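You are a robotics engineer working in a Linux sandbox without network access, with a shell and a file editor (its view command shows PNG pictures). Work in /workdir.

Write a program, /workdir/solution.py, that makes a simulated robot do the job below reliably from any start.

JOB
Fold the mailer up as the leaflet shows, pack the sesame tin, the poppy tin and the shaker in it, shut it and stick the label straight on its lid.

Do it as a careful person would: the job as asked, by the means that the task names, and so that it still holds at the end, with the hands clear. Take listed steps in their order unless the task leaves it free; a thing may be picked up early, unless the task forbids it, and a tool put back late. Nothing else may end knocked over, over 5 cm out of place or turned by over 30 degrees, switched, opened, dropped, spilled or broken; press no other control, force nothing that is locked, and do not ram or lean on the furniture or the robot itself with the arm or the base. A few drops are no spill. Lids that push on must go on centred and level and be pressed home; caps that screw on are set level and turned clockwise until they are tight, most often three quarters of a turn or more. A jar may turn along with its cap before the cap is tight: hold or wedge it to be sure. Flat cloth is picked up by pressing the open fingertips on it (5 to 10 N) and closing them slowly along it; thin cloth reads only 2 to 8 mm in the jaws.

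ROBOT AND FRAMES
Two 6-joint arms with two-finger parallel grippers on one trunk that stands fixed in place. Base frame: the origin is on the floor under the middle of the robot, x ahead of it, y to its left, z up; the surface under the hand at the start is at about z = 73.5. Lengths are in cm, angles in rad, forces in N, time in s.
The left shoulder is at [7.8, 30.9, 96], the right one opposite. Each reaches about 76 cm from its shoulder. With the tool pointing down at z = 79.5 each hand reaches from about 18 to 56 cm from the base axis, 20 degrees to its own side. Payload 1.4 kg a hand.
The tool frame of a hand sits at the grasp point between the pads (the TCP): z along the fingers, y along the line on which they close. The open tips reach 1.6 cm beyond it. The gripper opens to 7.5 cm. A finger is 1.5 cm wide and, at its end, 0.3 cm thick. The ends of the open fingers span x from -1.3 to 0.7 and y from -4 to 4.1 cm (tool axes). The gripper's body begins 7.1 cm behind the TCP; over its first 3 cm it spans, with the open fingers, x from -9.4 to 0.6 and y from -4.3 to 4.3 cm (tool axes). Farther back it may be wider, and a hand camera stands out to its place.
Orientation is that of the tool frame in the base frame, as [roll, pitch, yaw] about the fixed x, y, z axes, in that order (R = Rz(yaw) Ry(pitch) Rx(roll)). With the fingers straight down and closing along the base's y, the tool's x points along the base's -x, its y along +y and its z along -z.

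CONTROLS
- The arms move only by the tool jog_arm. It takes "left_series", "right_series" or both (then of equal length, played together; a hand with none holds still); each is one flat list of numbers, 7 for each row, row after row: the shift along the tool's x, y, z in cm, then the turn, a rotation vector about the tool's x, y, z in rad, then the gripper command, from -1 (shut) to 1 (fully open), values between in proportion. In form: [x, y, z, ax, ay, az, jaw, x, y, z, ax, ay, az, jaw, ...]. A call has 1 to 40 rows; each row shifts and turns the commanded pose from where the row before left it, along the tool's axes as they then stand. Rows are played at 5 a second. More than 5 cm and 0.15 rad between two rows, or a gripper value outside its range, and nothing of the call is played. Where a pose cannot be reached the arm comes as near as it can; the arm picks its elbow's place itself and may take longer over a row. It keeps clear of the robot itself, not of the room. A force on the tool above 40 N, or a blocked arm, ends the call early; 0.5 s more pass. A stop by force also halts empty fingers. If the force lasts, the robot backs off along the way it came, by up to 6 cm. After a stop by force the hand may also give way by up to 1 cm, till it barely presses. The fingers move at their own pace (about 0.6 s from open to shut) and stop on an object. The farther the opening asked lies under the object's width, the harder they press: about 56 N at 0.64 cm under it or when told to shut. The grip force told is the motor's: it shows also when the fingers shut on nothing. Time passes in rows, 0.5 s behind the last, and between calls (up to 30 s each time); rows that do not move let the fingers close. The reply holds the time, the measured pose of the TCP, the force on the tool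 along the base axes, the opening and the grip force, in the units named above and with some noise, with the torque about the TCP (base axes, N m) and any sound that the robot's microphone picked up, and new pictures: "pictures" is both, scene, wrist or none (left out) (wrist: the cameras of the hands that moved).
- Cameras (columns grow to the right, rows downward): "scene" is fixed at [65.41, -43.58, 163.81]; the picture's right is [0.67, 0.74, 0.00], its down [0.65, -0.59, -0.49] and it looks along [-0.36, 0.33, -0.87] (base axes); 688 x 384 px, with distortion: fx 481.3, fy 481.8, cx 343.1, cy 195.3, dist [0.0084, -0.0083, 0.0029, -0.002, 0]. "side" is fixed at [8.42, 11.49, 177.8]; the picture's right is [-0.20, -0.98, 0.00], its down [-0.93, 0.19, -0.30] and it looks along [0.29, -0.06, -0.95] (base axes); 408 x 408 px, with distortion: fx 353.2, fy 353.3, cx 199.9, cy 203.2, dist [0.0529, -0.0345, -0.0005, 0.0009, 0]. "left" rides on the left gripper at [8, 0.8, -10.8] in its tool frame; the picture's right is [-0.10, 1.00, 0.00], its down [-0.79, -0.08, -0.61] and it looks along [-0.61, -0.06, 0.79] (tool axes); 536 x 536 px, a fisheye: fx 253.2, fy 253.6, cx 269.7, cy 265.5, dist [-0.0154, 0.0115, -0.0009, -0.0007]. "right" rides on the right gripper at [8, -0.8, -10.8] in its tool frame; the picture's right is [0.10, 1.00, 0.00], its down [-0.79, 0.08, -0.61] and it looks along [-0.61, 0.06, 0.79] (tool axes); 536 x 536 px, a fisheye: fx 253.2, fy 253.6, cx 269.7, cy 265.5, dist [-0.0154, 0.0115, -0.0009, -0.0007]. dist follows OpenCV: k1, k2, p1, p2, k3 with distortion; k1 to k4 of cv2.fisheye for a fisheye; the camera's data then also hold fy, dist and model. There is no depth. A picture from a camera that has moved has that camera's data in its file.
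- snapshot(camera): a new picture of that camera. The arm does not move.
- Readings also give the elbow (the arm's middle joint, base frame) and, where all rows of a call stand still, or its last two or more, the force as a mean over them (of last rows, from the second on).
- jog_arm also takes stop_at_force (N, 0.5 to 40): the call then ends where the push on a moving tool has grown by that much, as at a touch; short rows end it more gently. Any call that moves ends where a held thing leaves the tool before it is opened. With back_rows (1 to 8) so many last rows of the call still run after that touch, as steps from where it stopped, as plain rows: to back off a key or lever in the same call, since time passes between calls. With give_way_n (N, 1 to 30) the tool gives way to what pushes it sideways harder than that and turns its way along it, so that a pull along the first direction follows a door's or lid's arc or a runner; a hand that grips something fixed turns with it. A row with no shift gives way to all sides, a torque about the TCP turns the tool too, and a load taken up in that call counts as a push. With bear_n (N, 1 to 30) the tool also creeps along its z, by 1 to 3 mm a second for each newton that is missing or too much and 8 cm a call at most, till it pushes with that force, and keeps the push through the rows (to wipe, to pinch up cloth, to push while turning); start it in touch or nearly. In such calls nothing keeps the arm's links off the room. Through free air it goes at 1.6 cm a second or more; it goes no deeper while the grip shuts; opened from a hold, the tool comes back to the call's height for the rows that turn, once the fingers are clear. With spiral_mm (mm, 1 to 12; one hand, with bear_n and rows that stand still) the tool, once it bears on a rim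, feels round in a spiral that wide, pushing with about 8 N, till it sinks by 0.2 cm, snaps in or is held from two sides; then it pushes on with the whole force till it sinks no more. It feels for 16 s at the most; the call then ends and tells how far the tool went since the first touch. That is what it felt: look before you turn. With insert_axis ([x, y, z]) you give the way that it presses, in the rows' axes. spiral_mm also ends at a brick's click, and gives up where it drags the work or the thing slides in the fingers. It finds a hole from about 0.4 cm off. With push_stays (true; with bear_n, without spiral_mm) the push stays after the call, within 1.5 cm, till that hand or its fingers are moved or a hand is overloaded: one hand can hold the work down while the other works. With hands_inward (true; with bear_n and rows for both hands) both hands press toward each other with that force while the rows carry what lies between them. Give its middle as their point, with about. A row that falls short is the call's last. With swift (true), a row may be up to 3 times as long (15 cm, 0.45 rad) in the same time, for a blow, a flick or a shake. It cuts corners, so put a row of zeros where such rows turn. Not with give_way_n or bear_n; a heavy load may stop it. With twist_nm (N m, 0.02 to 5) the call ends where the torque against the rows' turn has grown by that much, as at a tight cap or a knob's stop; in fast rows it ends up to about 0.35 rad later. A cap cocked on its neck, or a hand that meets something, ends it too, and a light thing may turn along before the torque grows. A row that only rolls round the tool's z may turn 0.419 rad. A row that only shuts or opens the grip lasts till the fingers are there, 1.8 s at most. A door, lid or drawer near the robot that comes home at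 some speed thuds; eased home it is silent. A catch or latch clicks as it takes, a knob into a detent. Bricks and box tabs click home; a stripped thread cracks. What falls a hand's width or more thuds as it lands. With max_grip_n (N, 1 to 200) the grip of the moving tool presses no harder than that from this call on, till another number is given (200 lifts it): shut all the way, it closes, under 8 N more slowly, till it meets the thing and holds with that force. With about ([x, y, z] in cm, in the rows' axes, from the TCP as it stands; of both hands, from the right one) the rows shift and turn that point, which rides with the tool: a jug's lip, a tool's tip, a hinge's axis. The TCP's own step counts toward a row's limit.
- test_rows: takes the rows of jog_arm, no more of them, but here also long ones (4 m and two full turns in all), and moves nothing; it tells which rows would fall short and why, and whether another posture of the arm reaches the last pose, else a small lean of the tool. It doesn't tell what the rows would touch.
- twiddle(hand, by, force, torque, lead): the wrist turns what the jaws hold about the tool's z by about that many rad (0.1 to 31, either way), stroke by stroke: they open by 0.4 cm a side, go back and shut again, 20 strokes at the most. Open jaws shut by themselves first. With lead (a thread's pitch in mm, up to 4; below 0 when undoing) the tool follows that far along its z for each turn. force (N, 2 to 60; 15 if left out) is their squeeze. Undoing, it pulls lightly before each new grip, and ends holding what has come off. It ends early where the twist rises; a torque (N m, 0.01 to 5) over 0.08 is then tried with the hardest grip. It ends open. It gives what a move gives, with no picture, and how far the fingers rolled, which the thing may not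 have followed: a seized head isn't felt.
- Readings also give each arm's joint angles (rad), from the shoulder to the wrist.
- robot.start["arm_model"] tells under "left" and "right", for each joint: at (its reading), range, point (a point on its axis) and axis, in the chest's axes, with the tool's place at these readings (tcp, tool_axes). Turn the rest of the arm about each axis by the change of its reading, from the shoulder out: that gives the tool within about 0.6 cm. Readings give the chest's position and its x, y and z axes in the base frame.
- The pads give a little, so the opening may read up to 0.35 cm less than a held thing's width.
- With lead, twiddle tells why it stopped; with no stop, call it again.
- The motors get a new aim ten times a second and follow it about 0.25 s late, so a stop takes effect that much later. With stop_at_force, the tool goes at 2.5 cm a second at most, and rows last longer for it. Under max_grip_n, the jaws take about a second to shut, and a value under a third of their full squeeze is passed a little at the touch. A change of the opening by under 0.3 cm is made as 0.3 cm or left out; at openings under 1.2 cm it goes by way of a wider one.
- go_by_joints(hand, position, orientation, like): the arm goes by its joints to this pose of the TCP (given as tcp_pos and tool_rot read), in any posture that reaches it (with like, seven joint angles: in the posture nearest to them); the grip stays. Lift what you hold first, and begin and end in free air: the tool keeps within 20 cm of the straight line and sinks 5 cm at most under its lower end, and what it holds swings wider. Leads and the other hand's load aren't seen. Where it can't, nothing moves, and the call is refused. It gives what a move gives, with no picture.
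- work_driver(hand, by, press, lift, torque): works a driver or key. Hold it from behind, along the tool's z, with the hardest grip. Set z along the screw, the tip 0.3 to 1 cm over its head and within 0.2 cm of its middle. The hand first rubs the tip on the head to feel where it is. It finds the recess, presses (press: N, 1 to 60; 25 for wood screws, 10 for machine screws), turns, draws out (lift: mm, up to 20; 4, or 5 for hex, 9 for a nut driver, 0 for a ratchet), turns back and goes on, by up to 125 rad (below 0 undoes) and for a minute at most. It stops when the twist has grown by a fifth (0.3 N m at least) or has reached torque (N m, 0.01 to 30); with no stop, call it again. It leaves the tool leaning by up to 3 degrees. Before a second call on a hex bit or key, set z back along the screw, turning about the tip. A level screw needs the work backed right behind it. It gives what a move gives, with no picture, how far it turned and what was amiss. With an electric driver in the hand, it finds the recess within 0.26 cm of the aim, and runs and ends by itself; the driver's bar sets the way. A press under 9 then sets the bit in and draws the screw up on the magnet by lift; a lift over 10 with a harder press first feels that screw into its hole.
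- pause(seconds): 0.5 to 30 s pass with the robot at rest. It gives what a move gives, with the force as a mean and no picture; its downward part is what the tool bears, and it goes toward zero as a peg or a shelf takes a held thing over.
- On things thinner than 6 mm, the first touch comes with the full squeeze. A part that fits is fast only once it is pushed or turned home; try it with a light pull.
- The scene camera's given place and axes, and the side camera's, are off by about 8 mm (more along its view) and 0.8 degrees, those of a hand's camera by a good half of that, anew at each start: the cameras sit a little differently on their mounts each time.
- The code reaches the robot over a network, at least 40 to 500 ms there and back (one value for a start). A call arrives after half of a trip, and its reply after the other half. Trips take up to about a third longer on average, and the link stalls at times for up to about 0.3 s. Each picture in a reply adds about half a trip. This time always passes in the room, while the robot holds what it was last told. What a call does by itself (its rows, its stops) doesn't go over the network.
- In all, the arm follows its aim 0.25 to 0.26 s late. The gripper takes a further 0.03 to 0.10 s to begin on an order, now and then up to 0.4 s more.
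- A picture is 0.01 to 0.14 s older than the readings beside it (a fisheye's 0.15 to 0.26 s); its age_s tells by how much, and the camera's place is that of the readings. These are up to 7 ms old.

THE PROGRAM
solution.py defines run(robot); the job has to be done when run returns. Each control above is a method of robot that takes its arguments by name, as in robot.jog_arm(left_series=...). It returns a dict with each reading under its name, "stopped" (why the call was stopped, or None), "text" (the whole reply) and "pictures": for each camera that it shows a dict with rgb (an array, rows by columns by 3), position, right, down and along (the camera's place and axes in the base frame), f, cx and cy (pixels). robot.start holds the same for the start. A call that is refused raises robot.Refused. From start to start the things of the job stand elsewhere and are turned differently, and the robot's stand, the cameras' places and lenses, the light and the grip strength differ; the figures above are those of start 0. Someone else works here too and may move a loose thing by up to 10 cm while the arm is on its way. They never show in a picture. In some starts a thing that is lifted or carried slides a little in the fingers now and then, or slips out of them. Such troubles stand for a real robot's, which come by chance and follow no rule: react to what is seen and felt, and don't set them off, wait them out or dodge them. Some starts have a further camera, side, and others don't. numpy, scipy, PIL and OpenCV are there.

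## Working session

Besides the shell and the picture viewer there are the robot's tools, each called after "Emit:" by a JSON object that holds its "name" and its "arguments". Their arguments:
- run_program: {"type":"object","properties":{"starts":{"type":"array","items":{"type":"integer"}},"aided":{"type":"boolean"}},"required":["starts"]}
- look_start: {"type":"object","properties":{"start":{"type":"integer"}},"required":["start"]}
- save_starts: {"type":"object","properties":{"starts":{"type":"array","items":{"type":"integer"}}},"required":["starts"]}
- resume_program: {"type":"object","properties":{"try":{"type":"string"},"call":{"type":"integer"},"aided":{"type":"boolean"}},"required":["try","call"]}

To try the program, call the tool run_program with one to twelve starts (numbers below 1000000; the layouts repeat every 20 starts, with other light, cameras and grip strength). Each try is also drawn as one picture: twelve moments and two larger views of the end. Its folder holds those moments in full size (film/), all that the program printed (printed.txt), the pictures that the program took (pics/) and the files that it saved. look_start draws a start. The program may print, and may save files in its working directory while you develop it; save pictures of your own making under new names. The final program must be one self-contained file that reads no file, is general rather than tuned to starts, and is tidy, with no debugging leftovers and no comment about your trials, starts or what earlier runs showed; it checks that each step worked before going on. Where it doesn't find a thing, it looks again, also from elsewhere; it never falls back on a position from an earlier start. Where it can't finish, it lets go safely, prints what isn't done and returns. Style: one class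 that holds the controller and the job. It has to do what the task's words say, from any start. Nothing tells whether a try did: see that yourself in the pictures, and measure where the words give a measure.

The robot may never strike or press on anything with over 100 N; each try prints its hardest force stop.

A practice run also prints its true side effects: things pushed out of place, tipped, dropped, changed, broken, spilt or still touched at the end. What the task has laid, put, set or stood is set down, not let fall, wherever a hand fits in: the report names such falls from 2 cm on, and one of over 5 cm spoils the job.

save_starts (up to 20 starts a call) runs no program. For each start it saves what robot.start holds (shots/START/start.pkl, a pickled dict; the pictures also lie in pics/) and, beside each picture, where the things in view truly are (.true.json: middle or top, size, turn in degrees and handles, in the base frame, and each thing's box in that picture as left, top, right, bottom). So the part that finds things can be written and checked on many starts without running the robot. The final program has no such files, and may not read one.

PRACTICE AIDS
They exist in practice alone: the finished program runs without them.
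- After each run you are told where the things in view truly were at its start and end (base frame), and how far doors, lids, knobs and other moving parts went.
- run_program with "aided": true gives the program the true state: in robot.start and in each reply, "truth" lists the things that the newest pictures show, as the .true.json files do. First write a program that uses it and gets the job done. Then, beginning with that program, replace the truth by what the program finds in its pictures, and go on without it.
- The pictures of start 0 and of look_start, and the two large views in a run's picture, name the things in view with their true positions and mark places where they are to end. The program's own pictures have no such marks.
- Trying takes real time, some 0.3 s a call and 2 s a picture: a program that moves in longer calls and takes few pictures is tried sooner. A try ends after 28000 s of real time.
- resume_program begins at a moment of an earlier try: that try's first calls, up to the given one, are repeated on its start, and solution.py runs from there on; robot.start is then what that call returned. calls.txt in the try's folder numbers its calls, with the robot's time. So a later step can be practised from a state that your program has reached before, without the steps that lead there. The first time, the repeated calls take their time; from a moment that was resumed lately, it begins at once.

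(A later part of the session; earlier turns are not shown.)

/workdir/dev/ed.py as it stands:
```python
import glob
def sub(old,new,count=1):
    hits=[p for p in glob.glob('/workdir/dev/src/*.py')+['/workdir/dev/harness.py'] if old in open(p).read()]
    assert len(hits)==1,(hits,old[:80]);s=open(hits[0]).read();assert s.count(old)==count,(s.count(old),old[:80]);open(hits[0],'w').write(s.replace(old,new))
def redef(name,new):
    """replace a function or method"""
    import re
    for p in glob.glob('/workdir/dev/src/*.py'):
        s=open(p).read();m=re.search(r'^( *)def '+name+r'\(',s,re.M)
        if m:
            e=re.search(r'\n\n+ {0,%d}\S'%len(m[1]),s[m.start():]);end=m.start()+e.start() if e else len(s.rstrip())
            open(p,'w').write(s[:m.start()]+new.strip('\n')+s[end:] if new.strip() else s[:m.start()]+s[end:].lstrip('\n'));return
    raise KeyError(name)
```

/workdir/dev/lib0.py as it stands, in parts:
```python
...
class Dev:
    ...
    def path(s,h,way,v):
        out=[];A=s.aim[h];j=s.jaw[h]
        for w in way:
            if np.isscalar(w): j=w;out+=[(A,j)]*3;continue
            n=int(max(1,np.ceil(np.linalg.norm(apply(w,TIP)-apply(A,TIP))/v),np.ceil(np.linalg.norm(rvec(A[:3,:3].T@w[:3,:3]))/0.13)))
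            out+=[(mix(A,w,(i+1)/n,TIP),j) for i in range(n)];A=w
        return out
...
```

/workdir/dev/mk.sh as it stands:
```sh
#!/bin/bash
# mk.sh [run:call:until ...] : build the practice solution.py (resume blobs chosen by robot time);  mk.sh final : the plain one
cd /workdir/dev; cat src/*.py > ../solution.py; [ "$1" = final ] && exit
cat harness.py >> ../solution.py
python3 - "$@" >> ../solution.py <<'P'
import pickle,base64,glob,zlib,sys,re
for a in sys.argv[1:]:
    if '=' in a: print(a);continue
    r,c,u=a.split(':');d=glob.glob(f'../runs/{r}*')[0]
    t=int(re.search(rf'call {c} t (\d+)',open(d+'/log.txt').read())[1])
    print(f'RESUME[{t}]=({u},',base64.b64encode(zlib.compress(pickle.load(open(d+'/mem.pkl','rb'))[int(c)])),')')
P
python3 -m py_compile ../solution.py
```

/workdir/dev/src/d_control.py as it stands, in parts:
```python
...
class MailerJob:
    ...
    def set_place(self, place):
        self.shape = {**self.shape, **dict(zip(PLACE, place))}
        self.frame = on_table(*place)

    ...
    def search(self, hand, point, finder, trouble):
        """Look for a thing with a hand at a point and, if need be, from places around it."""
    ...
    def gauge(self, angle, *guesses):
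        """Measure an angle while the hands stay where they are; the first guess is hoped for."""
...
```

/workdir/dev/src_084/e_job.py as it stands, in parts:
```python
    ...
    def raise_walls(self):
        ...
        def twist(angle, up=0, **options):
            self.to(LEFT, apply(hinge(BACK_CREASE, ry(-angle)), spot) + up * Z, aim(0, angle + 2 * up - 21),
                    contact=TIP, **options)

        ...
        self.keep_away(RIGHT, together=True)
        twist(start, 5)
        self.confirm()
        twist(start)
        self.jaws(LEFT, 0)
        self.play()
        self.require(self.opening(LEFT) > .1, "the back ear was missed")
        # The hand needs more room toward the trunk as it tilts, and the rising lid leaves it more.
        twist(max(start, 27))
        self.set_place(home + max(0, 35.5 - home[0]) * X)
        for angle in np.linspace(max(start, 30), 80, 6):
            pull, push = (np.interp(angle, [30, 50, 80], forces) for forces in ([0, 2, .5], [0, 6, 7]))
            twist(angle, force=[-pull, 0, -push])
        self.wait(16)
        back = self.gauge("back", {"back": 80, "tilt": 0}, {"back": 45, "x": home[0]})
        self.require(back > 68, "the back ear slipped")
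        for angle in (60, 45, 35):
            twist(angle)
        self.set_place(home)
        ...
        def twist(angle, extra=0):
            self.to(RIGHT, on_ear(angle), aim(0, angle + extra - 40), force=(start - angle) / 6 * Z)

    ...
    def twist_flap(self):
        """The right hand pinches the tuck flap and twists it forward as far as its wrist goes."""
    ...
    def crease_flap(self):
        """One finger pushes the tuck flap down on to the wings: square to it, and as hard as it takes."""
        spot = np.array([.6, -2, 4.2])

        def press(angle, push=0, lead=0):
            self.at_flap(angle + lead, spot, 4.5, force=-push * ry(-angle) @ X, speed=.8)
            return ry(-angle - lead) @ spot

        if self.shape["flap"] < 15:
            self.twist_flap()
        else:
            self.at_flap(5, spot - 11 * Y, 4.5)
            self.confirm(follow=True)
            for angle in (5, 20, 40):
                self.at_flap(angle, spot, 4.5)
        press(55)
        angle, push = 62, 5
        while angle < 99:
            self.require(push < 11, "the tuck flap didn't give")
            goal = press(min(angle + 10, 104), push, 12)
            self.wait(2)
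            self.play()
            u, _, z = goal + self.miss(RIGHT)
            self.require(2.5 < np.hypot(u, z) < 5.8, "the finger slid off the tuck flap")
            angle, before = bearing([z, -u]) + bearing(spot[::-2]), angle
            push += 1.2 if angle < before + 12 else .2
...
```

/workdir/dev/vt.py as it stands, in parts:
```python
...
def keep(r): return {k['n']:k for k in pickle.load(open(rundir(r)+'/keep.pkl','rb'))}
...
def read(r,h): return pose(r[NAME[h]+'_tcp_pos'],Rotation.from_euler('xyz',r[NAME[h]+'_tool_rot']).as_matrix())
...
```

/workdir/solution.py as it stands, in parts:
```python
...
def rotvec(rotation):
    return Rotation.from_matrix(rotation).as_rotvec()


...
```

```bash
cd /workdir/dev; ./sh.py 084:172,175 13-13 | sed 's/ [ps][a-z]*=([^)]*)//g' | cut -c1-230; ./sh.py 084:191 4-4 | sed 's/ [ps][a-z]*=([^)]*)//g' | cut -c1-200
```

```text
#### 084_start172
== 13 crease the lid call 123 t 552 1246 | P[41.9 4.7 -6.6]
124 confirm | S350 .9 [0 .2 -.1]
125 hold_front rw0.2 M=(41.8,4.6,-7,0)
126 confirm rw0.2 | S300 .88 [.1 .1 .9]
127 sweep_wing le[.3 1.2 -.2]w0.5 LLW=172
128 confirm le[.3 1 -.2]w0.5 M=(41.8,4.5,-6,0) | S313 .88 [.1 -.2 -.2] L=-0/0
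129 sweep_wing re[.1 -1.3 0]w0.4 M=(41.8,4.5,-7,0) RLW=172
130 twist_flap rw0.2 M=(42,4.4,-6,0) RLW=101
131 confirm le[.5 .9 -.5]w0.5 re[.1 -.3 .5]w0.2 L=4 M=(41.9,4.5,-7,2) TF=68 | S271 .89 [0 -.2 1]
132 crease_flap re[.2 0 1]w4.6 M=(41.9,4.5,-7,0)
133 crease_flap !! stopped in row 3 (right hand): the arm was blocked; the commanded pose is now the measured one [.4, .5, -.7] re[.4 0 2.3]w4.5 L=2 M=(41.8,4.5,-6,1) TF=70 shaker=(42
FAIL crease the lid stopped in row 3 (right hand): the arm was blocked; the commanded pose is now the measured one
134 let_go le[.1 -.1 -.5]w2.5 re[-.3 -.2 -1.2] LLW=103 M=(41.5,3.9,-7,0)
135 act re[-.6 -.6 -1.1] | S399 .96 [.2 .1 .5] L=3/2? TF=50/70?
AGAIN call 135 t 608 | P[41.7 4 -6.5]
136 confirm BW=91 TF=49 | S339 .88 [.2 .2 .5]
137 hold_front rw0.2
138 confirm rw0.2 | S312 .91 [.1 .1 .2]
139 sweep_wing le[.2 .8 -.5]w0.5 L=0 LLW=172
140 confirm le[.2 .7 -.7]w0.5 re[-.5 0 -.2]w0.0 | S297 .87 [.1 -.2 .9] L=2/0
141 sweep_wing re[.4 -.8 -.2]w0.6 M=(41.6,3.8,-6,0) RLW=172 TF=32
142 confirm le[.2 .7 -.9]w0.5 RLW=103 TF=37 | S346 .81 [.1 -.1 1.1]
143 crease_flap re[-.5 -.1 -.7]w4.5 L=4 TF=97
144 crease_flap re[0 -.2 .7]w4.5 TF=116
145 act le[.5 .7 0]w0.6 L=68 M=(41.7,3.6,-5,0) TF=64
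146 act LLW=104 M=(41.9,3.2,-4,0)
147 act | S403 .96 [.2 0 .6] L=36/68? TF=59/64?
#### 084_start175
== 13 crease the lid call 129 t 606 1381 | P[41.7 5.5 -.1]
130 confirm | S353 .93 [.1 .2 -.3]
131 hold_front rw0.2 M=(41.9,5.4,-1,0)
132 confirm rw0.2 | S286 .91 [.2 .1 .3]
133 sweep_wing le[.1 .6 -.3]w0.5 LLW=172
134 confirm le[0 .5 -.4]w0.5 M=(42,5.3,0,0) | S397 .93 [0 -.3 -.2] L=-3/1
135 sweep_wing re[.4 -1.7 .2]w0.4 RLW=172
136 twist_flap re[.6 -.1 .3]w0.2 M=(42.1,5.1,0,0) RLW=101
137 confirm lw0.5 rw0.2 L=3 M=(42.1,5.2,0,1) TF=67 | S281 .88 [-.3 -.3 -.8]
138 crease_flap !! stopped in row 9 (right hand): the arm was blocked; the commanded pose is now the measured one [.2, .1, -.2] re[.6 0 2.4]w4.5 M=(42,5.2,0,0) TF=56 shaker=(42.5,11.4,
FAIL crease the lid stopped in row 9 (right hand): the arm was blocked; the commanded pose is now the measured one
139 let_go re[-.4 -.3 -.8] LLW=103 M=(42.2,5,-2,0)
140 act re[-.6 -.5 -1] | S457 .98 [.1 .1 .2] L=-2/2? TF=45/56?
AGAIN call 140 t 663 | P[42.3 5.1 -1.8]
141 confirm L=1 | S376 .94 [.1 .1 -.2]
142 hold_front rw0.2 M=(42,5.1,-3,0)
143 confirm rw0.2 | S290 .92 [.2 -.1 .2]
144 sweep_wing le[-.2 .6 -.3]w0.6 LLW=172
145 confirm le[-.1 .5 -.3]w0.5 re[-.5 -.2 -.1]w0.0 M=(42.1,4.9,-2,0) TF=39 | S397 .94 [.1 -.2 .1] L=-4/1
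146 sweep_wing re[.1 -.8 -.2]w0.5 M=(42.1,4.9,-2,1) RLW=172 TF=20
147 confirm le[0 .5 -.3]w0.5 RLW=103 TF=30 | S372 .89 [0 -.2 1.2]
148 crease_flap !! stopped in row 18 (right hand): the arm was blocked; the commanded pose is now the measured one [.4, .6, -.1] re[.5 .1 1.8]w4.5 M=(42.2,4.9,-2,0) TF=63 shaker=(43,11
FAIL crease the lid stopped in row 18 (right hand): the arm was blocked; the commanded pose is now the measured one
149 let_go re[-.3 -.1 -1.1] LLW=103 M=(42.6,4.8,-4,0)
150 act re[-.4 -.5 -1] | S465 .98 [.1 .1 .5] L=-3/1? TF=50/63?
AGAIN call 150 t 718 | P[42.7 4.9 -3.5]
151 confirm re[-.7 .1 -.1]w4.5 | S357 .92 [.1 .2 .3]
152 hold_front rw0.2 M=(42.3,4.8,-4,0)
153 confirm rw0.2 | S288 .83 [.3 0 .6]
154 sweep_wing le[-.2 .5 -.1]w0.6 LLW=172
155 confirm lw0.5 M=(42.3,4.5,-3,0) TF=44 | S394 .94 [0 -.2 -.2] L=-4/1
156 sweep_wing re[.1 -.9 .3]w0.5 RLW=172 TF=21
157 confirm lw0.5 RLW=103 TF=34 | S372 .84 [0 -.1 1]
158 crease_flap re[-1 0 -1.3]w4.5 TF=100
159 act le[.2 .2 .5]w0.5 L=65 M=(42.9,4,0,0) TF=54
160 act LLW=104 M=(43.1,3.6,1,0)
161 act | S461 .96 [.4 .1 .5] L=34/65? TF=52/54?
#### 084_start191
== 4 raise the walls call 42 t 172 379 | PLACE [32 8 -1.5] 2.1 [2.3 1.8 3 1.3 9 1.2 1.1 3.1 9 9 9 9]
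43 confirm | S453 .96 [-.1 -.2 -.6]
44 act M=(32.4,8.4,-1,0) | S552 .99 [.1 0 0] | PLACE [32.5 8.4 -1] 2.1 [2.1 2.3 2.1 1.8 9 1.2 .8 2.7 9 9 8.7 9]
45 confirm | S496 .97 [.1 -.1 .1]
46 raise_walls lw0.2
47 gauge le[.8 -.1 1.4]w0.2 BW=43 M=(32.8,8.4,-1,0) | S345 .79 [.2 -.1 -.5] BW=43/43
FAIL raise the walls the back ear slipped
48 let_go
49 act | S527 .98 [.1 .1 -.4] BW=13/43? FW=1/0? tilt=1/? L=-1/0?
AGAIN call 49 t 211 | PLACE [32.8 8.5 -1.4] 1.9 [1.8 2.3 1.9 2 9 1.1 .9 2.2 9 9 8.8 9]
50 confirm BW=13 | S452 .97 [.2 0 -.4]
51 raise_walls lw0.2 M=(32.7,8.5,-2,0)
52 gauge le[.5 -.1 1.2]w0.2 BW=57 M=(33.5,8.5,-2,0) | S346 .8 [.2 -.1 0] BW=57/57
FAIL raise the walls the back ear slipped
53 let_go M=(33,8.5,-2,0)
54 act | S511 .98 [0 .1 0] BW=22/57? FW=1/0? tilt=1/? L=-1/-1?
AGAIN call 54 t 237 | P[33 8.6 -2]
55 confirm BW=22 | S432 .96 [.1 0 .1]
56 raise_walls lw0.2
57 gauge le[.2 -.1 .6]w0.2 BW=80 M=(35.1,8.6,-4,0) | S340 .8 [.2 -.1 -.2] BW=80/80
58 gauge le[.5 -.1 .3]w0.2 BW=38 M=(34.7,8.4,-2,38) | S411 .96 [-1.1 -.1 -.1] tilt=38/?
59 bend_front_wall re[.9 .1 -.1]w0.2 BW=70 FW=16 M=(37,8.4,-2,71)
60 bend_front_wall re[1.1 -.1 -.6]w0.2 BW=92 FW=8 M=(41.1,8,-2,92)
61 act M=(34.3,8.9,-2,0)
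62 act | S497 .98 [.1 -.1 .4] BW=44/92? FW=54/8? tilt=1/? L=1/0?
```

```bash
cd /workdir/dev; grep -hE "FAIL" ../runs/{073,074,082,084}_*/log.txt | sed 's/in row [0-9]*//; s/(the readings.*//' | cut -c1-130 | sort | uniq -c | sort -rn; cat > /tmp/g.py <<'EOF'
import pickle,glob,re,sys
sys.path.insert(0,'/workdir')
o=[]
for d in sorted(glob.glob('/workdir/runs/07[34]_*')+glob.glob('/workdir/runs/08[24]_*')):
    log=open(d+'/log.txt').read()
    m=re.search(r'\n(\d+) gauge.*?BW=(\d+)',log)
    if not m: continue
    try: K=pickle.load(open(d+'/keep.pkl','rb'))
    except Exception as e: continue
    k=[k for k in K if k['n']==int(m[1])][0]
    b=re.findall(r'BW=(\d+)[~/]',log[m.end():log.index('== 5')] if '== 5' in log else '')
    o.append((k['reply']['left_grasp_force'],int(m[2]),d[-3:],int(d.split('start')[1])%20,b[-1] if b else None))
for x in sorted(o): print(*x,end=' | ')
EOF
python3 /tmp/g.py
```

```text
      6   FAIL raise the walls the back ear slipped
      5   FAIL roll the left side wall the side wall didn't roll over
      4   FAIL stick the label on a move was refused: row 20 steps farther than a row can; nothing moved
      4   FAIL set the shaker aside the shaker has moved
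      4   FAIL crease the lid the tuck flap didn't give
      4   FAIL crease the lid stopped  (right hand): the arm was blocked; the commanded pose is now the measured one
      3   FAIL raise the walls the mailer doesn't lie as it should
      3   FAIL raise the walls a pose was out of reach
      2   FAIL shut the lid stopped  (right hand): the force on the tool passed its limit at 40 N 
      2   FAIL pack the sesame tin the sesame tin has moved
      2   FAIL fold the right back ear stopped  (left hand): the force on the tool passed its limit at 40 N 
      1   FAIL stick the label on the label stayed on its feeder
      1   FAIL set the sesame tin aside the sesame tin has moved
      1   FAIL set the poppy tin aside the poppy tin has moved
      1   FAIL pack the shaker the shaker has moved
      1   FAIL pack the poppy tin the poppy tin has moved
      1   FAIL lift the left side flap the mailer has moved
      1   FAIL crease the lid a wing didn't fold
51.9 76 149 9 44 | 52.0 81 158 18 46 | 52.1 81 189 9 45 | 52.2 81 138 18 46 | 52.7 81 122 2 45 | 52.9 82 162 2 43 | 53.6 80 181 1 44 | 53.9 78 157 17 45 | 54.0 76 141 1 44 | 54.1 81 133 13 46 | 54.1 81 173 13 45 | 54.2 32 121 1 44 | 54.2 82 137 17 45 | 54.7 81 160 0 43 | 54.8 81 188 8 44 | 54.9 82 131 11 42 | 55.0 76 171 11 45 | 55.1 81 148 8 42 | 55.2 43 191 11 44 | 55.3 72 151 11 45 | 55.5 80 211 11 45 | 55.9 81 155 15 45 | 55.9 81 175 15 43 | 56.3 81 120 0 44 | 56.5 81 135 15 45 | 56.6 81 165 5 45 | 57.0 81 125 5 45 | 57.0 81 139 19 45 | 57.3 81 159 19 45 | 57.5 80 166 6 45 | 57.8 80 172 12 43 | 57.8 82 164 4 45 | 58.0 81 152 12 42 | 58.0 81 184 4 44 | 58.1 81 146 6 45 | 58.6 81 147 7 45 | 58.7 81 187 7 46 | 58.8 81 123 3 41 | 58.8 81 144 4 44 | 58.8 81 190 10 45 | 58.9 82 154 14 45 | 59.0 82 163 3 43 | 59.1 81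 150 10 43 | 59.1 82 174 14 44 | 59.3 81 170 10 45 | 59.5 81 143 3 45 | 59.8 82 156 16 44 | 60.3 81 136 16 44 | 
```

```bash
cd /workdir/dev; grep -E "^(13[5-8]|148|158) " ../runs/084_start175/log.txt | cut -c1-330; grep -E "^(13[1-3]|14[34]) " ../runs/084_start172/log.txt | cut -c1-330; grep -lE "FAIL crease the lid (stopped|the tuck)" ../runs/{073,074,082,084}_*/log.txt; cat > /tmp/o.py <<'EOF'
import pickle,sys,re,glob
sys.path.insert(0,'/workdir')
from solution import *
for d in sorted(glob.glob('/workdir/runs/08[24]_*')+glob.glob('/workdir/runs/074_*')):
    C=pickle.load(open(d+'/calls.pkl','rb'));o=[]
    for l in open(d+'/log.txt'):
        m=re.match(r'(\d+) crease_flap',l)
        if m and -1 in C[int(m[1])-1]:
            c,r,lag,f,w=C[int(m[1])-1][-1];t=re.search(r'TF=(\d+)',l)
            o.append(f"{'!!' if '!!' in l else ''}{np.linalg.norm(c[:3,3]-r[:3,3]):.1f}/{np.linalg.norm(rotvec(c[:3,:3].T@r[:3,:3])):.2f}/{np.linalg.norm(f):.1f}N/TF{t[1] if t else ''}")
    print(d[-3:],*o)
EOF
python3 /tmp/o.py
```

```text
135 sweep_wing r [ 6.1 -8.5 13.5] e [ 0.4 -1.7  0.2] w 0.4 RLW=172 poppyt=(43.5,6.1,75,0) sesame=(43.5,-0.2,75,0)
136 twist_flap r [ 6.3 -2.1 20.3] e [ 0.6 -0.1  0.3] w 0.2 M=(42.1,5.1,0,0) RLW=101
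137 confirm l [ 5.6  7.6 10.9] e [ 0.   0.4 -0.4] w 0.5 r [ 2.9 -2.4 18.4] e [ 0.1 -0.4  0.3] w 0.2 L=3 M=(42.1,5.2,0,1) TF=67 poppyt=(43.5,6.1,75,1) sesame=(43.4,-0.2,75,1) shaker=(42.6,11.3,75.5,1)
138 crease_flap !! stopped in row 9 (right hand): the arm was blocked; the commanded pose is now the measured one [0.2, 0.1, -0.2] r [ 2.1 -2.  20.4] e [ 0.6 -0.   2.4] w 4.5 M=(42,5.2,0,0) TF=56 poppyt=(43.4,6.1,75,0) sesame=(43.3,-0.2,75,0) shaker=(42.5,11.4,75.5,0)
148 crease_flap !! stopped in row 18 (right hand): the arm was blocked; the commanded pose is now the measured one [0.4, 0.6, -0.1] r [ 2.1 -1.9 19.8] e [0.5 0.1 1.8] w 4.5 M=(42.2,4.9,-2,0) TF=63 poppyt=(43.6,5.8,75,0) sesame=(43.4,-0.6,75,0) shaker=(43,11.1,75.5,0)
158 crease_flap r [ 0.5 -2.  16.7] e [-1.  -0.  -1.3] w 4.5 TF=100
131 confirm l [ 5.8  8.2 10.9] e [ 0.5  0.9 -0.5] w 0.5 r [ 2.9 -2.3 18.6] e [ 0.1 -0.3  0.5] w 0.2 L=4 M=(41.9,4.5,-7,2) TF=68 poppyt=(43.2,4,75.2,2) sesame=(42.6,-1.4,75.2,2) shaker=(43.1,10.2,75.7,2)
132 crease_flap r [ 1.7 -2.  18.9] e [0.2 0.  1. ] w 4.6 M=(41.9,4.5,-7,0) poppyt=(43.2,4,75,0) sesame=(42.6,-1.4,75,0) shaker=(43,10.2,75.5,0)
133 crease_flap !! stopped in row 3 (right hand): the arm was blocked; the commanded pose is now the measured one [0.4, 0.5, -0.7] r [ 1.8 -2.  19.6] e [0.4 0.  2.3] w 4.5 L=2 M=(41.8,4.5,-6,1) TF=70 poppyt=(43.1,4,75.1,1) sesame=(42.5,-1.4,75,1) shaker=(42.8,10.2,75.7,1)
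143 crease_flap r [ 1.  -2.1 17.3] e [-0.5 -0.1 -0.7] w 4.5 L=4 TF=97
144 crease_flap r [ 1.6 -2.2 16.4] e [-0.  -0.2  0.7] w 4.5 TF=116
../runs/073_start120/log.txt
../runs/073_start123/log.txt
../runs/073_start131/log.txt
../runs/084_start172/log.txt
../runs/084_start175/log.txt
141 6.7/0.22/5.0N/TF 7.5/0.25/6.2N/TF96 7.2/0.24/6.4N/TF116
143
144 6.7/0.21/5.0N/TF76 6.6/0.21/5.2N/TF99 6.1/0.20/5.4N/TF116
146 6.8/0.22/5.0N/TF73 7.3/0.24/6.2N/TF101 6.7/0.23/6.4N/TF116
147 6.4/0.20/5.0N/TF79 6.2/0.20/5.2N/TF102 6.0/0.19/5.4N/TF116
148 6.8/0.22/5.0N/TF70 7.0/0.23/6.2N/TF100 7.1/0.23/6.4N/TF116
149 6.3/0.21/5.0N/TF75 6.2/0.21/5.2N/TF97 5.9/0.19/5.4N/TF113
150 6.5/0.21/5.0N/TF69 6.8/0.23/6.2N/TF100 6.8/0.23/6.4N/TF116
151 6.7/0.22/5.0N/TF72 7.2/0.23/6.2N/TF101 7.0/0.24/6.4N/TF116
152 6.9/0.23/5.0N/TF70 7.1/0.24/6.2N/TF102 7.1/0.24/6.4N/TF116
154 7.0/0.21/5.0N/TF71 7.5/0.23/6.2N/TF100 7.1/0.22/6.4N/TF116
155 5.5/0.18/5.0N/TF86 4.9/0.16/5.2N/TF116
156 6.8/0.22/5.0N/TF72 7.2/0.24/6.2N/TF101 6.9/0.22/6.4N/TF116
157 6.7/0.21/5.0N/TF73 6.7/0.21/6.2N/TF109
158 6.5/0.21/5.0N/TF 7.3/0.23/6.2N/TF92 6.8/0.22/6.4N/TF116
159 6.4/0.20/5.0N/TF73 6.9/0.22/6.2N/TF102 6.7/0.22/6.4N/TF116
160 6.9/0.23/5.0N/TF71 7.5/0.24/6.2N/TF100 7.3/0.24/6.4N/TF116
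162 6.5/0.20/5.0N/TF78 6.5/0.21/5.2N/TF98 6.0/0.19/5.4N/TF114
163 7.2/0.23/5.0N/TF71 7.5/0.25/6.2N/TF95 7.2/0.24/6.4N/TF116
164 7.1/0.22/5.0N/TF70 7.9/0.25/6.2N/TF97 7.7/0.24/6.4N/TF116
165 6.7/0.21/5.0N/TF 7.7/0.25/6.2N/TF86 7.5/0.25/6.4N/TF107 7.5/0.24/6.6N/TF116
166 6.9/0.23/5.0N/TF70 7.8/0.26/6.2N/TF94 7.4/0.25/6.4N/TF116
170 6.5/0.21/5.0N/TF71 7.3/0.24/6.2N/TF95 6.9/0.22/6.4N/TF116
171 6.8/0.22/5.0N/TF71 7.5/0.25/6.2N/TF95 7.3/0.25/6.4N/TF114
172 6.7/0.21/5.0N/TF !!9.0/0.30/6.2N/TF70 5.1/0.17/5.0N/TF97 5.8/0.20/5.2N/TF116
173 6.2/0.20/5.0N/TF77 6.1/0.20/5.2N/TF100 5.8/0.19/5.4N/TF116
174 6.8/0.21/5.0N/TF 7.6/0.24/5.2N/TF72 7.7/0.24/6.4N/TF102 7.5/0.24/6.6N/TF116
175 !!8.4/0.28/5.0N/TF56 !!7.9/0.26/5.0N/TF63 4.9/0.15/5.0N/TF100
181 6.4/0.20/5.0N/TF77 6.2/0.20/5.2N/TF101 5.9/0.20/5.4N/TF116
184 7.2/0.22/5.0N/TF71 7.8/0.25/6.2N/TF101 7.3/0.24/6.4N/TF116
187 6.8/0.22/5.0N/TF75 6.9/0.22/6.2N/TF107
188 6.7/0.21/5.0N/TF 7.1/0.22/6.2N/TF100 7.1/0.22/6.4N/TF116
189 5.8/0.20/5.0N/TF80 5.7/0.19/5.2N/TF104
190 6.4/0.21/5.0N/TF70 6.2/0.21/5.2N/TF94 5.9/0.19/5.4N/TF113
191 6.9/0.22/5.0N/TF72 7.3/0.24/6.2N/TF99 7.0/0.23/6.4N/TF116
211 6.9/0.22/5.0N/TF71 7.4/0.24/6.2N/TF98 7.2/0.24/6.4N/TF116
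```

```bash
cd /workdir/dev; cat > p.py <<'EOF'
from ed import *
sub('''        twist(max(start, 27))
        self.set_place(home + max(0, 35.5 - home[0]) * X)
''','''        ahead = max(0, 35.5 - home[0])
        twist(max(start, 22), min(ahead, .5))
        self.set_place(home + ahead * X)
        twist(max(start, 27), min(ahead, .5), force=min(ahead, 1) * X, speed=.7)
''')
sub('''        spot = np.array([.6, -2, 4.2])
''','''        spot = np.array([.6, -2, 4.25 + .35 * (self.attempt % 2)])
''')
EOF
python3 p.py; ./mk.sh 084_start191:42:5 084_start175:129:14; grep -n "^== 4" ../runs/073_start121/log.txt
```

```text
56:== 4 raise the walls call 39 t 167 354
```

Emit:
{"name": "resume_program", "arguments": {"try": "084_start191", "call": 42, "aided": true}}

```text
start 191: the program ran to its end; ended at 241 s after 10 calls; force stops 0; side effects: none; picture: runs/085_start191/film.png
truly, at the start (base frame, cm): mailer middle [24.5, 4.5, 73.6], turned -80.0 degrees; sesame tin middle [56.9, 20.2, 74.7], turned 72.0 degrees; mailer inside top [24.9, 4.5, 73.8], turned -80.0 degrees; poppy tin middle [43.6, 28.6, 74.7], turned 134.0 degrees; shaker middle [30.5, 40.1, 75.2], turned -170.0 degrees; label middle [38.5, -21.4, 81.0], turned -128.0 degrees; mailer right outer wall middle [26.8, -9.1, 73.6], turned to 0.0 degrees (shut 90.0, open 0.0); mailer right wall top middle [27.3, -12.3, 73.6], turned to 0.0 degrees (shut 90.0, open 0.0); mailer right back ear middle [34.9, -6.9, 73.6], turned to 0.0 degrees (shut 90.0, open 0.0); mailer right inner wall middle [27.8, -15.4, 73.6], turned to 0.0 degrees (shut 90.0, open 0.0); mailer right front ear middle [18.3, -9.7, 73.6], turned to -0.0 degrees (shut 90.0, open 0.0); mailer back wall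 middle [32.9, 5.9, 73.6], turned to -0.0 degrees (shut 90.0, open 0.0); mailer left back ear middle [30.6, 18.7, 73.6], turned to 0.0 degrees (shut 90.0, open 0.0); mailer left inner wall middle [21.1, 24.4, 73.6], turned to 0.0 degrees (shut 90.0, open 0.0); mailer left lid wing middle [39.3, 19.0, 73.6], turned to 0.0 degrees (shut 90.0, open 0.0); mailer front wall middle [16.1, 3.1, 73.6], turned to -0.0 degrees (shut 90.0, open 0.0)
truly, at the end (base frame, cm): mailer middle [33.1, 8.5, 73.6], turned -92.0 degrees; sesame tin middle [53.5, 49.3, 74.7], turned 105.0 degrees; mailer inside top [33.5, 8.5, 73.8], turned -92.0 degrees; poppy tin middle [43.4, 49.3, 74.7], turned 165.0 degrees; shaker middle [33.2, 49.5, 75.2], turned -157.0 degrees; label middle [38.5, -21.4, 81.0], turned -128.0 degrees; mailer right inner wall middle [32.5, -11.6, 73.8], turned to 0.0 degrees (shut 90.0, open 0.0); mailer left inner wall middle [33.7, 28.7, 73.8], turned to -0.0 degrees (shut 90.0, open 0.0); mailer left wall top middle [33.6, 25.5, 73.7], turned to 0.4 degrees (shut 90.0, open 0.0); mailer right wall top middle [32.6, -8.4, 73.7], turned to 0.6 degrees (shut 90.0, open 0.0); mailer left back ear middle [39.3, 18.9, 77.4], turned to 89.5 degrees (shut 90.0, open 0.0); mailer left front ear middle [26.3, 21.7, 75.9], turned to 0.2 degrees (shut 90.0, open 0.0); mailer right back ear middle [38.7, -2.1, 77.4], turned to 91.0 degrees (shut 90.0, open 0.0); mailer left outer wall middle [33.5, 22.3, 73.7], turned to 0.6 degrees (shut 90.0, open 0.0); mailer right outer wall middle [32.7, -5.2, 73.7], turned to 0.4 degrees (shut 90.0, open 0.0); mailer right front ear middle [25.5, -4.2, 75.9], turned to 0.1 degrees (shut 90.0, open 0.0)
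truly, parts that move: mailer right outer wall turns from 90 (shut) to 0 (open) degrees: 0 at the start, 0 to 0.4 on the way, 0.4 at the end; mailer right wall top turns from 90 (shut) to 0 (open) degrees: 0 at the start, 0 to 0.6 on the way, 0.6 at the end; mailer right back ear turns from 90 (shut) to 0 (open) degrees: 0 at the start, 0 to 91.2 on the way, 91 at the end; mailer right inner wall turns from 90 (shut) to 0 (open) degrees: 0 at the start, 0 to 0 on the way, 0 at the end; mailer right front ear turns from 90 (shut) to 0 (open) degrees: -0 at the start, -0 to 0.1 on the way, 0.1 at the end; mailer back wall turns from 90 (shut) to 0 (open) degrees: -0 at the start, -0 to 91.9 on the way, 91.9 at the end; mailer left back ear turns from 90 (shut) to 0 (open) degrees: 0 at the start, 0 to 91.2 on the way, 89.5 at the end; mailer left inner wall turns from 90 (shut) to 0 (open) degrees: 0 at the start, 0 to 0 on the way, -0 at the end
```

```bash
cd /workdir/dev; ./sh.py 085:191 | sed 's/ [ps][a-z]*=([^)]*)//g' | cut -c1-200
```

```text
#### 085_start191
== 4 raise the walls call 42 t 172 0 | PLACE [32 8 -1.5] 2.1 [2.3 1.8 3 1.3 9 1.2 1.1 3.1 9 9 9 9]
43 confirm | S454 .96 [-.1 -.2 -.6]
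44 act M=(32.3,8.4,-1,0) | S553 .99 [.1 0 -.2] | PLACE [32.4 8.4 -1.2] 2.1 [2.1 2.3 2.2 1.7 9 1.1 .8 2.7 9 9 8.8 9]
45 confirm | S501 .97 [.1 -.1 -.1]
46 raise_walls lw0.2
47 gauge le[.6 -.2 1]w0.2 BW=80 M=(35.6,8.3,-3,0) | S317 .79 [.1 -.2 .6] BW=80/80
48 gauge lw0.2 BW=38 M=(33.5,8.1,-1,39) | S385 .94 [-1.2 0 -.4] tilt=41/?
49 bend_front_wall re[.9 0 0]w0.2 BW=70 FW=16 M=(35.9,8.1,-2,71)
50 bend_front_wall re[1.9 -.2 -.6]w0.2 BW=92 FW=7 M=(40.7,7.7,-2,92)
51 act M=(33.1,8.5,-2,0)
52 act | S520 .99 [.1 0 .3] BW=45/92? FW=54/7? tilt=1/? L=0/1?
== END 52 240 124
```

```bash
cd /workdir/dev; ./mk.sh 084_start175:129:14; sed -i 's/4.25 + .35 \* (self.attempt % 2)/4.25 + .35 * (1 - self.attempt % 2)/' ../solution.py; grep -n "4.25 + .35" ../solution.py
```

```text
1875:        spot = np.array([.6, -2, 4.25 + .35 * (1 - self.attempt % 2)])
```

Emit:
{"name": "resume_program", "arguments": {"try": "084_start175", "call": 129, "aided": true}}

```text
start 175: the program ran to its end; ended at 992 s after 66 calls; force stops 0; side effects: none; picture: runs/086_start175/film.png
truly, at the start (base frame, cm): mailer middle [35.4, 6.1, 73.6], turned -102.0 degrees; sesame tin middle [48.6, 30.6, 74.7], turned 19.0 degrees; mailer inside top [35.8, 6.0, 73.8], turned -102.0 degrees; poppy tin middle [61.1, 30.6, 74.7], turned 165.0 degrees; shaker middle [65.7, 39.2, 75.2], turned -172.0 degrees; label middle [59.0, -26.0, 81.0], turned -83.0 degrees; mailer right front ear middle [24.4, -4.7, 73.6], turned to -0.0 degrees (shut 90.0, open 0.0); mailer right outer wall middle [32.4, -7.3, 73.6], turned to 0.0 degrees (shut 90.0, open 0.0); mailer right wall top middle [31.7, -10.5, 73.6], turned to 0.0 degrees (shut 90.0, open 0.0); mailer front wall middle [27.0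, 8.0, 73.6], turned to 0.0 degrees (shut 90.0, open 0.0); mailer right inner wall middle [31.0, -13.6, 73.6], turned to 0.0 degrees (shut 90.0, open 0.0); mailer left front ear middle [30.0, 20.6, 73.6], turned to -0.0 degrees (shut 90.0, open 0.0); mailer right back ear middle [40.8, -8.4, 73.6], turned to 0.0 degrees (shut 90.0, open 0.0); mailer left inner wall middle [39.7, 25.8, 73.6], turned to 0.0 degrees (shut 90.0, open 0.0); mailer left wall top middle [39.0, 22.7, 73.6], turned to 0.0 degrees (shut 90.0, open 0.0); mailer left outer wall middle [38.3, 19.6, 73.6], turned to 0.0 degrees (shut 90.0, open 0.0)
truly, at the end (base frame, cm): mailer middle [43.4, 6.3, 73.6], turned -90.0 degrees; sesame tin middle [44.4, 0.9, 75.0], turned -73.0 degrees; mailer inside top [43.8, 6.3, 73.8], turned -90.0 degrees; poppy tin middle [44.5, 7.3, 75.0], turned 73.0 degrees; shaker middle [43.6, 12.7, 75.5], turned 94.0 degrees; label middle [59.0, -26.0, 81.0], turned -83.0 degrees; mailer right lid wing middle [44.1, -3.0, 82.9], turned to 103.3 degrees (shut 90.0, open 0.0); mailer left lid wing middle [44.1, 15.5, 82.9], turned to 103.5 degrees (shut 90.0, open 0.0); mailer right wall top middle [43.4, -4.3, 79.5], turned to 83.0 degrees (shut 90.0, open 0.0); mailer left wall top middle [43.4, 16.8, 79.5], turned to 81.1 degrees (shut 90.0, open 0.0); mailer right front ear middle [40.2, -4.3, 76.4], turned to 89.5 degrees (shut 90.0, open 0.0); mailer right outer wall middle [43.4, -4.6, 76.6], turned to 89.6 degrees (shut 90.0, open 0.0); mailer left front ear middle [40.2, 16.8, 76.4], turned to 89.5 degrees (shut 90.0, open 0.0); mailer right inner wall middle [43.4, -3.9, 76.7], turned to 96.3 degrees (shut 90.0, open 0.0); mailer left outer wall middle [43.4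, 17.1, 76.6], turned to 89.6 degrees (shut 90.0, open 0.0); mailer left inner wall middle [43.4, 16.4, 76.7], turned to 98.1 degrees (shut 90.0, open 0.0)
truly, parts that move: mailer right front ear turns from 90 (shut) to 0 (open) degrees: -0 at the start, -49.3 to 172.1 on the way, 89.5 at the end; mailer right outer wall turns from 90 (shut) to 0 (open) degrees: 0 at the start, 0 to 90.4 on the way, 89.6 at the end; mailer right wall top turns from 90 (shut) to 0 (open) degrees: 0 at the start, 0 to 83 on the way, 83 at the end; mailer front wall turns from 90 (shut) to 0 (open) degrees: 0 at the start, 0 to 154.9 on the way, 89.6 at the end; mailer right inner wall turns from 90 (shut) to 0 (open) degrees: 0 at the start, 0 to 107.9 on the way, 96.3 at the end; mailer left front ear turns from 90 (shut) to 0 (open) degrees: -0 at the start, -49.3 to 172.1 on the way, 89.5 at the end; mailer right back ear turns from 90 (shut) to 0 (open) degrees: 0 at the start, 0 to 91.3 on the way, 89.5 at the end; mailer left inner wall turns from 90 (shut) to 0 (open) degrees: 0 at the start, 0 to 112.3 on the way, 98.1 at the end
While trying to crease the lid: the finger slid off the tuck flap
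While trying to crease the lid: the finger slid off the tuck flap
While trying to crease the lid: the finger slid off the tuck flap
While trying to crease the lid: the finger slid off the tuck flap
While trying to crease the lid: the finger slid off the tuck flap
```

```bash
cd /workdir/dev; ./sh.py 086:175 | sed 's/ [ps][a-z]*=([^)]*)//g' | cut -c1-200; grep crease_flap ../runs/086_start175/log.txt | cut -c1-120
```

```text
#### 086_start175
== 13 crease the lid call 129 t 606 0 | P[41.7 5.5 -.1]
130 confirm | S355 .93 [.1 .2 -.3]
131 hold_front rw0.2 M=(41.8,5.5,-1,0)
132 confirm rw0.2 | S292 .88 [.2 0 .4]
133 sweep_wing le[.1 .7 -.3]w0.6 LLW=172
134 confirm lw0.5 M=(41.9,5.1,0,0) | S385 .89 [0 -.3 .4] L=-3/0
135 sweep_wing re[.1 -1.6 .3]w0.4 RLW=172
136 twist_flap re[.7 -.2 .2]w0.2 M=(42,5,1,0) RLW=101 TF=2
137 confirm lw0.5 rw0.2 L=3 M=(42,5,0,0) TF=66 | S275 .85 [-.4 -.2 -.2]
138 crease_flap re[-.3 -.3 -.5]w4.5 TF=90
139 crease_flap re[-1.2 -1.7 -4.9]w4.5 M=(42,5,1,0)
FAIL crease the lid the finger slid off the tuck flap
140 let_go LLW=104 M=(42.7,4.7,-3,0)
141 act | S457 .97 [.2 0 .4] L=-3/2? TF=59/90?
AGAIN call 141 t 665 | P[42.9 4.7 -2.6]
142 confirm L=0 TF=54 | S366 .93 [.1 .1 0]
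143 hold_front rw0.2
144 confirm rw0.2 | S295 .89 [.2 0 0]
145 sweep_wing lw0.6 LLW=172
146 confirm lw0.6 | S379 .92 [.1 -.3 .6] L=-5/0
147 sweep_wing re[.3 -1.3 .5]w0.5 M=(43,4.6,-2,0) RLW=172 TF=35
148 confirm lw0.6 RLW=103 TF=41 | S356 .83 [.1 -.1 .3]
149 crease_flap re[-1.6 -.6 -4.4]w4.5 M=(43,4.5,-2,1) TF=56
FAIL crease the lid the finger slid off the tuck flap
150 let_go le[1.7 0 -.5]w2.6 LLW=104 M=(43.6,4.4,-4,0)
151 act | S457 .99 [.2 0 0] L=-5/1? TF=61/56?
AGAIN call 151 t 722 | P[43.8 4.4 -4]
152 confirm | S344 .92 [.2 .1 -.3]
153 hold_front rw0.2 M=(43.9,4.4,-4,0)
154 confirm rw0.2 | S292 .86 [.2 0 -.5]
155 sweep_wing lw0.6 LLW=172
156 confirm lw0.6 BW=88 M=(43.7,4,-4,0) | S379 .91 [.1 -.2 -.1] L=-5/0
157 sweep_wing re[.4 -1.2 .4]w0.6 M=(43.8,3.9,-4,1) RLW=172 TF=42
158 confirm lw0.6 RLW=103 | S369 .81 [.1 -.1 1.1]
159 crease_flap re[-2 -1 -5.6]w4.5 L=2
FAIL crease the lid the finger slid off the tuck flap
160 let_go le[6.1 .5 -1.9]w2.6 LLW=104 M=(44.7,3.6,-7,0)
161 act | S464 .98 [.3 .1 .4] L=-5/2? TF=61/42?
AGAIN call 161 t 780 | P[45 3.7 -6.6]
162 confirm L=0 TF=55 | S355 .9 [.3 .1 0]
163 hold_front rw0.2 BW=90 M=(44.9,3.6,-7,0)
164 confirm rw0.2 | S306 .86 [.2 .1 0]
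165 sweep_wing lw0.5 LLW=172
166 confirm lw0.5 | S383 .92 [.1 -.2 .1] L=-5/0
167 sweep_wing re[.2 -1.1 .4]w0.4 M=(45,3.5,-6,0) RLW=172 TF=38
168 confirm lw0.5 re[0 -.1 .5]w4.5 RLW=104 TF=42 | S365 .78 [.1 -.2 .4]
169 crease_flap re[-1.6 -.9 -4.4]w4.5 M=(45,3.4,-6,1) TF=56
FAIL crease the lid the finger slid off the tuck flap
170 let_go le[6.1 .7 -2.8]w2.5 LLW=104 M=(45.7,2.9,-10,0)
171 act | S450 .98 [.2 0 .6] L=-6/1? TF=61/56?
AGAIN call 171 t 839 | P[41 8 0]
172 confirm | S358 .94 [.2 .1 .1]
173 hold_front rw0.2 M=(45.9,2.8,-10,0)
174 act M=(41.1,7.6,-1,0) | S464 .98 [.2 0 .1] | P[41.3 7.6 -.9]
175 confirm | S370 .91 [.1 .1 -.1]
176 hold_front re[.6 -.4 0]w0.2 M=(41.5,7.6,-1,0)
177 confirm re[.5 -.3 0]w0.2 | S287 .9 [.2 0 -.2]
178 sweep_wing lw0.6 LLW=172
179 confirm lw0.6 | S360 .92 [.1 -.3 .6] L=-5/0
180 sweep_wing re[.1 -1.1 -.1]w0.4 M=(41.6,7.4,-1,0) RLW=172 TF=43
181 confirm lw0.6 RLW=104 | S361 .85 [.1 -.1 1.3]
182 crease_flap re[-1.6 -1.3 -5.4]w4.5 L=2 M=(41.7,7.4,0,1)
FAIL crease the lid the finger slid off the tuck flap
183 let_go le[.7 -.1 0]w2.5 LLW=104 M=(42.3,7.1,-4,0)
184 act | S453 .97 [.2 0 .5] L=-6/2? TF=62/43?
AGAIN call 184 t 922 | P[42.5 7.1 -3.5]
185 confirm L=-1 TF=56 | S350 .88 [.1 .1 .3]
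186 hold_front rw0.2 M=(42.6,7,-4,0)
187 confirm rw0.2 | S308 .88 [.1 .1 .2]
188 sweep_wing lw0.6 LLW=172
189 confirm lw0.6 BW=88 | S378 .92 [0 -.2 .9] L=-6/0
190 sweep_wing re[.2 -1.1 .3]w0.5 L=1 M=(42.7,6.8,-3,1) RLW=172 TF=41
191 confirm lw0.6 RLW=104 TF=43 | S352 .81 [.1 -.1 1]
192 crease_flap re[-.7 -.2 -2]w4.6 TF=110
193 act le[-.1 0 .5]w0.6 BW=91 L=65 M=(43.1,6.5,-1,0) TF=56
194 act LLW=104 M=(43.4,6.3,0,0)
195 act | S460 .99 [.3 0 .3] L=32/65? TF=55/56?
== END 195 992 1018
138 crease_flap r [ 0.9 -2.3 17.5] e [-0.3 -0.3 -0.5] w 4.5 TF=90
139 crease_flap r [-0.  -3.7 10.8] e [-1.2 -1.7 -4.9] w 4.5 M=(42,5,1,0) poppyt=(43.5,5.9,75,0) sesame=(43.5,-0.4,75,0)
149 crease_flap r [-0.1 -2.6 13.6] e [-1.6 -0.6 -4.4] w 4.5 M=(43,4.5,-2,1) TF=56 poppyt=(44.4,5.4,75,1) sesame=(44.1,-0
159 crease_flap r [-0.9 -3.  12.4] e [-2.  -1.  -5.6] w 4.5 L=2
169 crease_flap r [-0.1 -2.9 13.6] e [-1.6 -0.9 -4.4] w 4.5 M=(45,3.4,-6,1) TF=56 poppyt=(46.3,4.3,75,1) sesame=(45.7,-2
182 crease_flap r [-0.5 -3.3 12.6] e [-1.6 -1.3 -5.4] w 4.5 L=2 M=(41.7,7.4,0,1) poppyt=(42.9,8.4,75.1,1) sesame=(42.8,2
192 crease_flap r [ 0.8 -2.2 16. ] e [-0.7 -0.2 -2. ] w 4.6 TF=110
```

```bash
cd /workdir/dev; cat > p.py <<'EOF'
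from ed import *
sub('''4.25 + .35 * (self.attempt % 2)]''','''4.2]''')
sub('''        angle, push = 62, 5
        while''','''        angle = 62
        while''')
sub('''        if self.shape["flap"] < 15:
            self.twist_flap()
''','''        push = np.interp(self.shape["flap"], [15, 60], [5, 2.3])     # a crease once bent is softer
        if self.shape["flap"] < 15:
            self.twist_flap()
''')
EOF
python3 p.py; ./mk.sh 086_start175:141:14 084_start172:135:14
```

```text
(no output)
```

Emit:
{"name": "resume_program", "arguments": {"try": "086_start175", "call": 141, "aided": true}}

```text
start 175: the program ran to its end; ended at 732 s after 13 calls; force stops 0; side effects: none; picture: runs/087_start175/film.png
truly, at the start (base frame, cm): mailer middle [35.4, 6.1, 73.6], turned -102.0 degrees; sesame tin middle [48.6, 30.6, 74.7], turned 19.0 degrees; mailer inside top [35.8, 6.0, 73.8], turned -102.0 degrees; poppy tin middle [61.1, 30.6, 74.7], turned 165.0 degrees; shaker middle [65.7, 39.2, 75.2], turned -172.0 degrees; label middle [59.0, -26.0, 81.0], turned -83.0 degrees; mailer right front ear middle [24.4, -4.7, 73.6], turned to -0.0 degrees (shut 90.0, open 0.0); mailer right outer wall middle [32.4, -7.3, 73.6], turned to 0.0 degrees (shut 90.0, open 0.0); mailer right wall top middle [31.7, -10.5, 73.6], turned to 0.0 degrees (shut 90.0, open 0.0); mailer front wall middle [27.0, 8.0, 73.6], turned to 0.0 degrees (shut 90.0, open 0.0); mailer right inner wall middle [31.0, -13.6, 73.6], turned to 0.0 degrees (shut 90.0, open 0.0); mailer left front ear middle [30.0, 20.6, 73.6], turned to -0.0 degrees (shut 90.0, open 0.0); mailer right back ear middle [40.8, -8.4, 73.6], turned to 0.0 degrees (shut 90.0, open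 0.0); mailer left inner wall middle [39.7, 25.8, 73.6], turned to 0.0 degrees (shut 90.0, open 0.0); mailer left wall top middle [39.0, 22.7, 73.6], turned to 0.0 degrees (shut 90.0, open 0.0); mailer left outer wall middle [38.3, 19.6, 73.6], turned to 0.0 degrees (shut 90.0, open 0.0)
truly, at the end (base frame, cm): mailer middle [43.8, 3.4, 73.6], turned -89.0 degrees; sesame tin middle [45.3, -2.0, 75.0], turned -70.0 degrees; mailer inside top [44.2, 3.4, 73.8], turned -89.0 degrees; poppy tin middle [45.1, 4.4, 75.0], turned 75.0 degrees; shaker middle [44.2, 9.7, 75.5], turned 94.0 degrees; label middle [59.0, -26.0, 81.0], turned -83.0 degrees; mailer right lid wing middle [44.7, -5.8, 82.8], turned to 102.9 degrees (shut 90.0, open 0.0); mailer left lid wing middle [44.2, 12.6, 82.8], turned to 103.5 degrees (shut 90.0, open 0.0); mailer right wall top middle [44.0, -7.1, 79.5], turned to 82.9 degrees (shut 90.0, open 0.0); mailer left wall top middle [43.5, 13.9, 79.5], turned to 80.9 degrees (shut 90.0, open 0.0); mailer right outer wall middle [44.0, -7.5, 76.6], turned to 89.6 degrees (shut 90.0, open 0.0); mailer left outer wall middle [43.5, 14.2, 76.6], turned to 89.6 degrees (shut 90.0, open 0.0); mailer right inner wall middle [44.0, -6.7, 76.7], turned to 96.3 degrees (shut 90.0, open 0.0); mailer left inner wall middle [43.6, 13.5, 76.7], turned to 98.3 degrees (shut 90.0, open 0.0); mailer tuck flap middle [40.5, 3.3, 88.1], turned to 62.6 degrees (shut 90.0, open 0.0); mailer lid middle [46.2, 3.5, 83.9], turned to 34.4 degrees (shut 90.0, open 0.0)
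truly, parts that move: mailer right front ear turns from 90 (shut) to 0 (open) degrees: -0 at the start, -0 to -0 on the way, -0 at the end; mailer right outer wall turns from 90 (shut) to 0 (open) degrees: 0 at the start, 0 to 89.6 on the way, 89.6 at the end; mailer right wall top turns from 90 (shut) to 0 (open) degrees: 0 at the start, 0 to 82.9 on the way, 82.9 at the end; mailer front wall turns from 90 (shut) to 0 (open) degrees: 0 at the start, 0 to 90 on the way, 89.5 at the end; mailer right inner wall turns from 90 (shut) to 0 (open) degrees: 0 at the start, 0 to 96.4 on the way, 96.3 at the end; mailer left front ear turns from 90 (shut) to 0 (open) degrees: -0 at the start, -0 to 89.5 on the way, 89.5 at the end; mailer right back ear turns from 90 (shut) to 0 (open) degrees: 0 at the start, 0 to 89.5 on the way, 89.5 at the end; mailer left inner wall turns from 90 (shut) to 0 (open) degrees: 0 at the start, 0 to 98.5 on the way, 98.3 at the end
```

```bash
cd /workdir/dev; ./sh.py 087:175 | sed 's/ [ps][a-z]*=([^)]*)//g' | cut -c1-200
```

```text
#### 087_start175
== 13 crease the lid call 141 t 665 0 | P[42.9 4.7 -2.6]
142 confirm L=0 TF=54 | S369 .92 [.1 0 0]
143 hold_front rw0.2 M=(42.9,4.6,-3,0)
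144 confirm rw0.2 | S307 .89 [.2 0 0]
145 sweep_wing lw0.6 LLW=172
146 confirm lw0.5 BW=88 M=(42.8,4.2,-2,0) | S376 .93 [.1 -.2 -.2] L=-5/0
147 sweep_wing re[.2 -1.1 .3]w0.4 L=2 M=(42.8,4.2,-2,1) RLW=172 TF=36
148 confirm lw0.5 RLW=103 TF=41 | S357 .82 [.1 -.2 .9]
149 crease_flap TF=86
150 crease_flap re[.1 -.2 .7]w4.6 TF=100
151 crease_flap re[.2 -.3 .6]w4.6 TF=109
152 act le[-.1 -.1 .6]w0.5 BW=91 L=65 M=(43.3,3.8,0,0) TF=63
153 act LLW=104 M=(43.8,3.4,1,0)
154 act L=34 | S448 .96 [.3 0 .6] L=34/34 TF=60/63
== END 154 732 128
```

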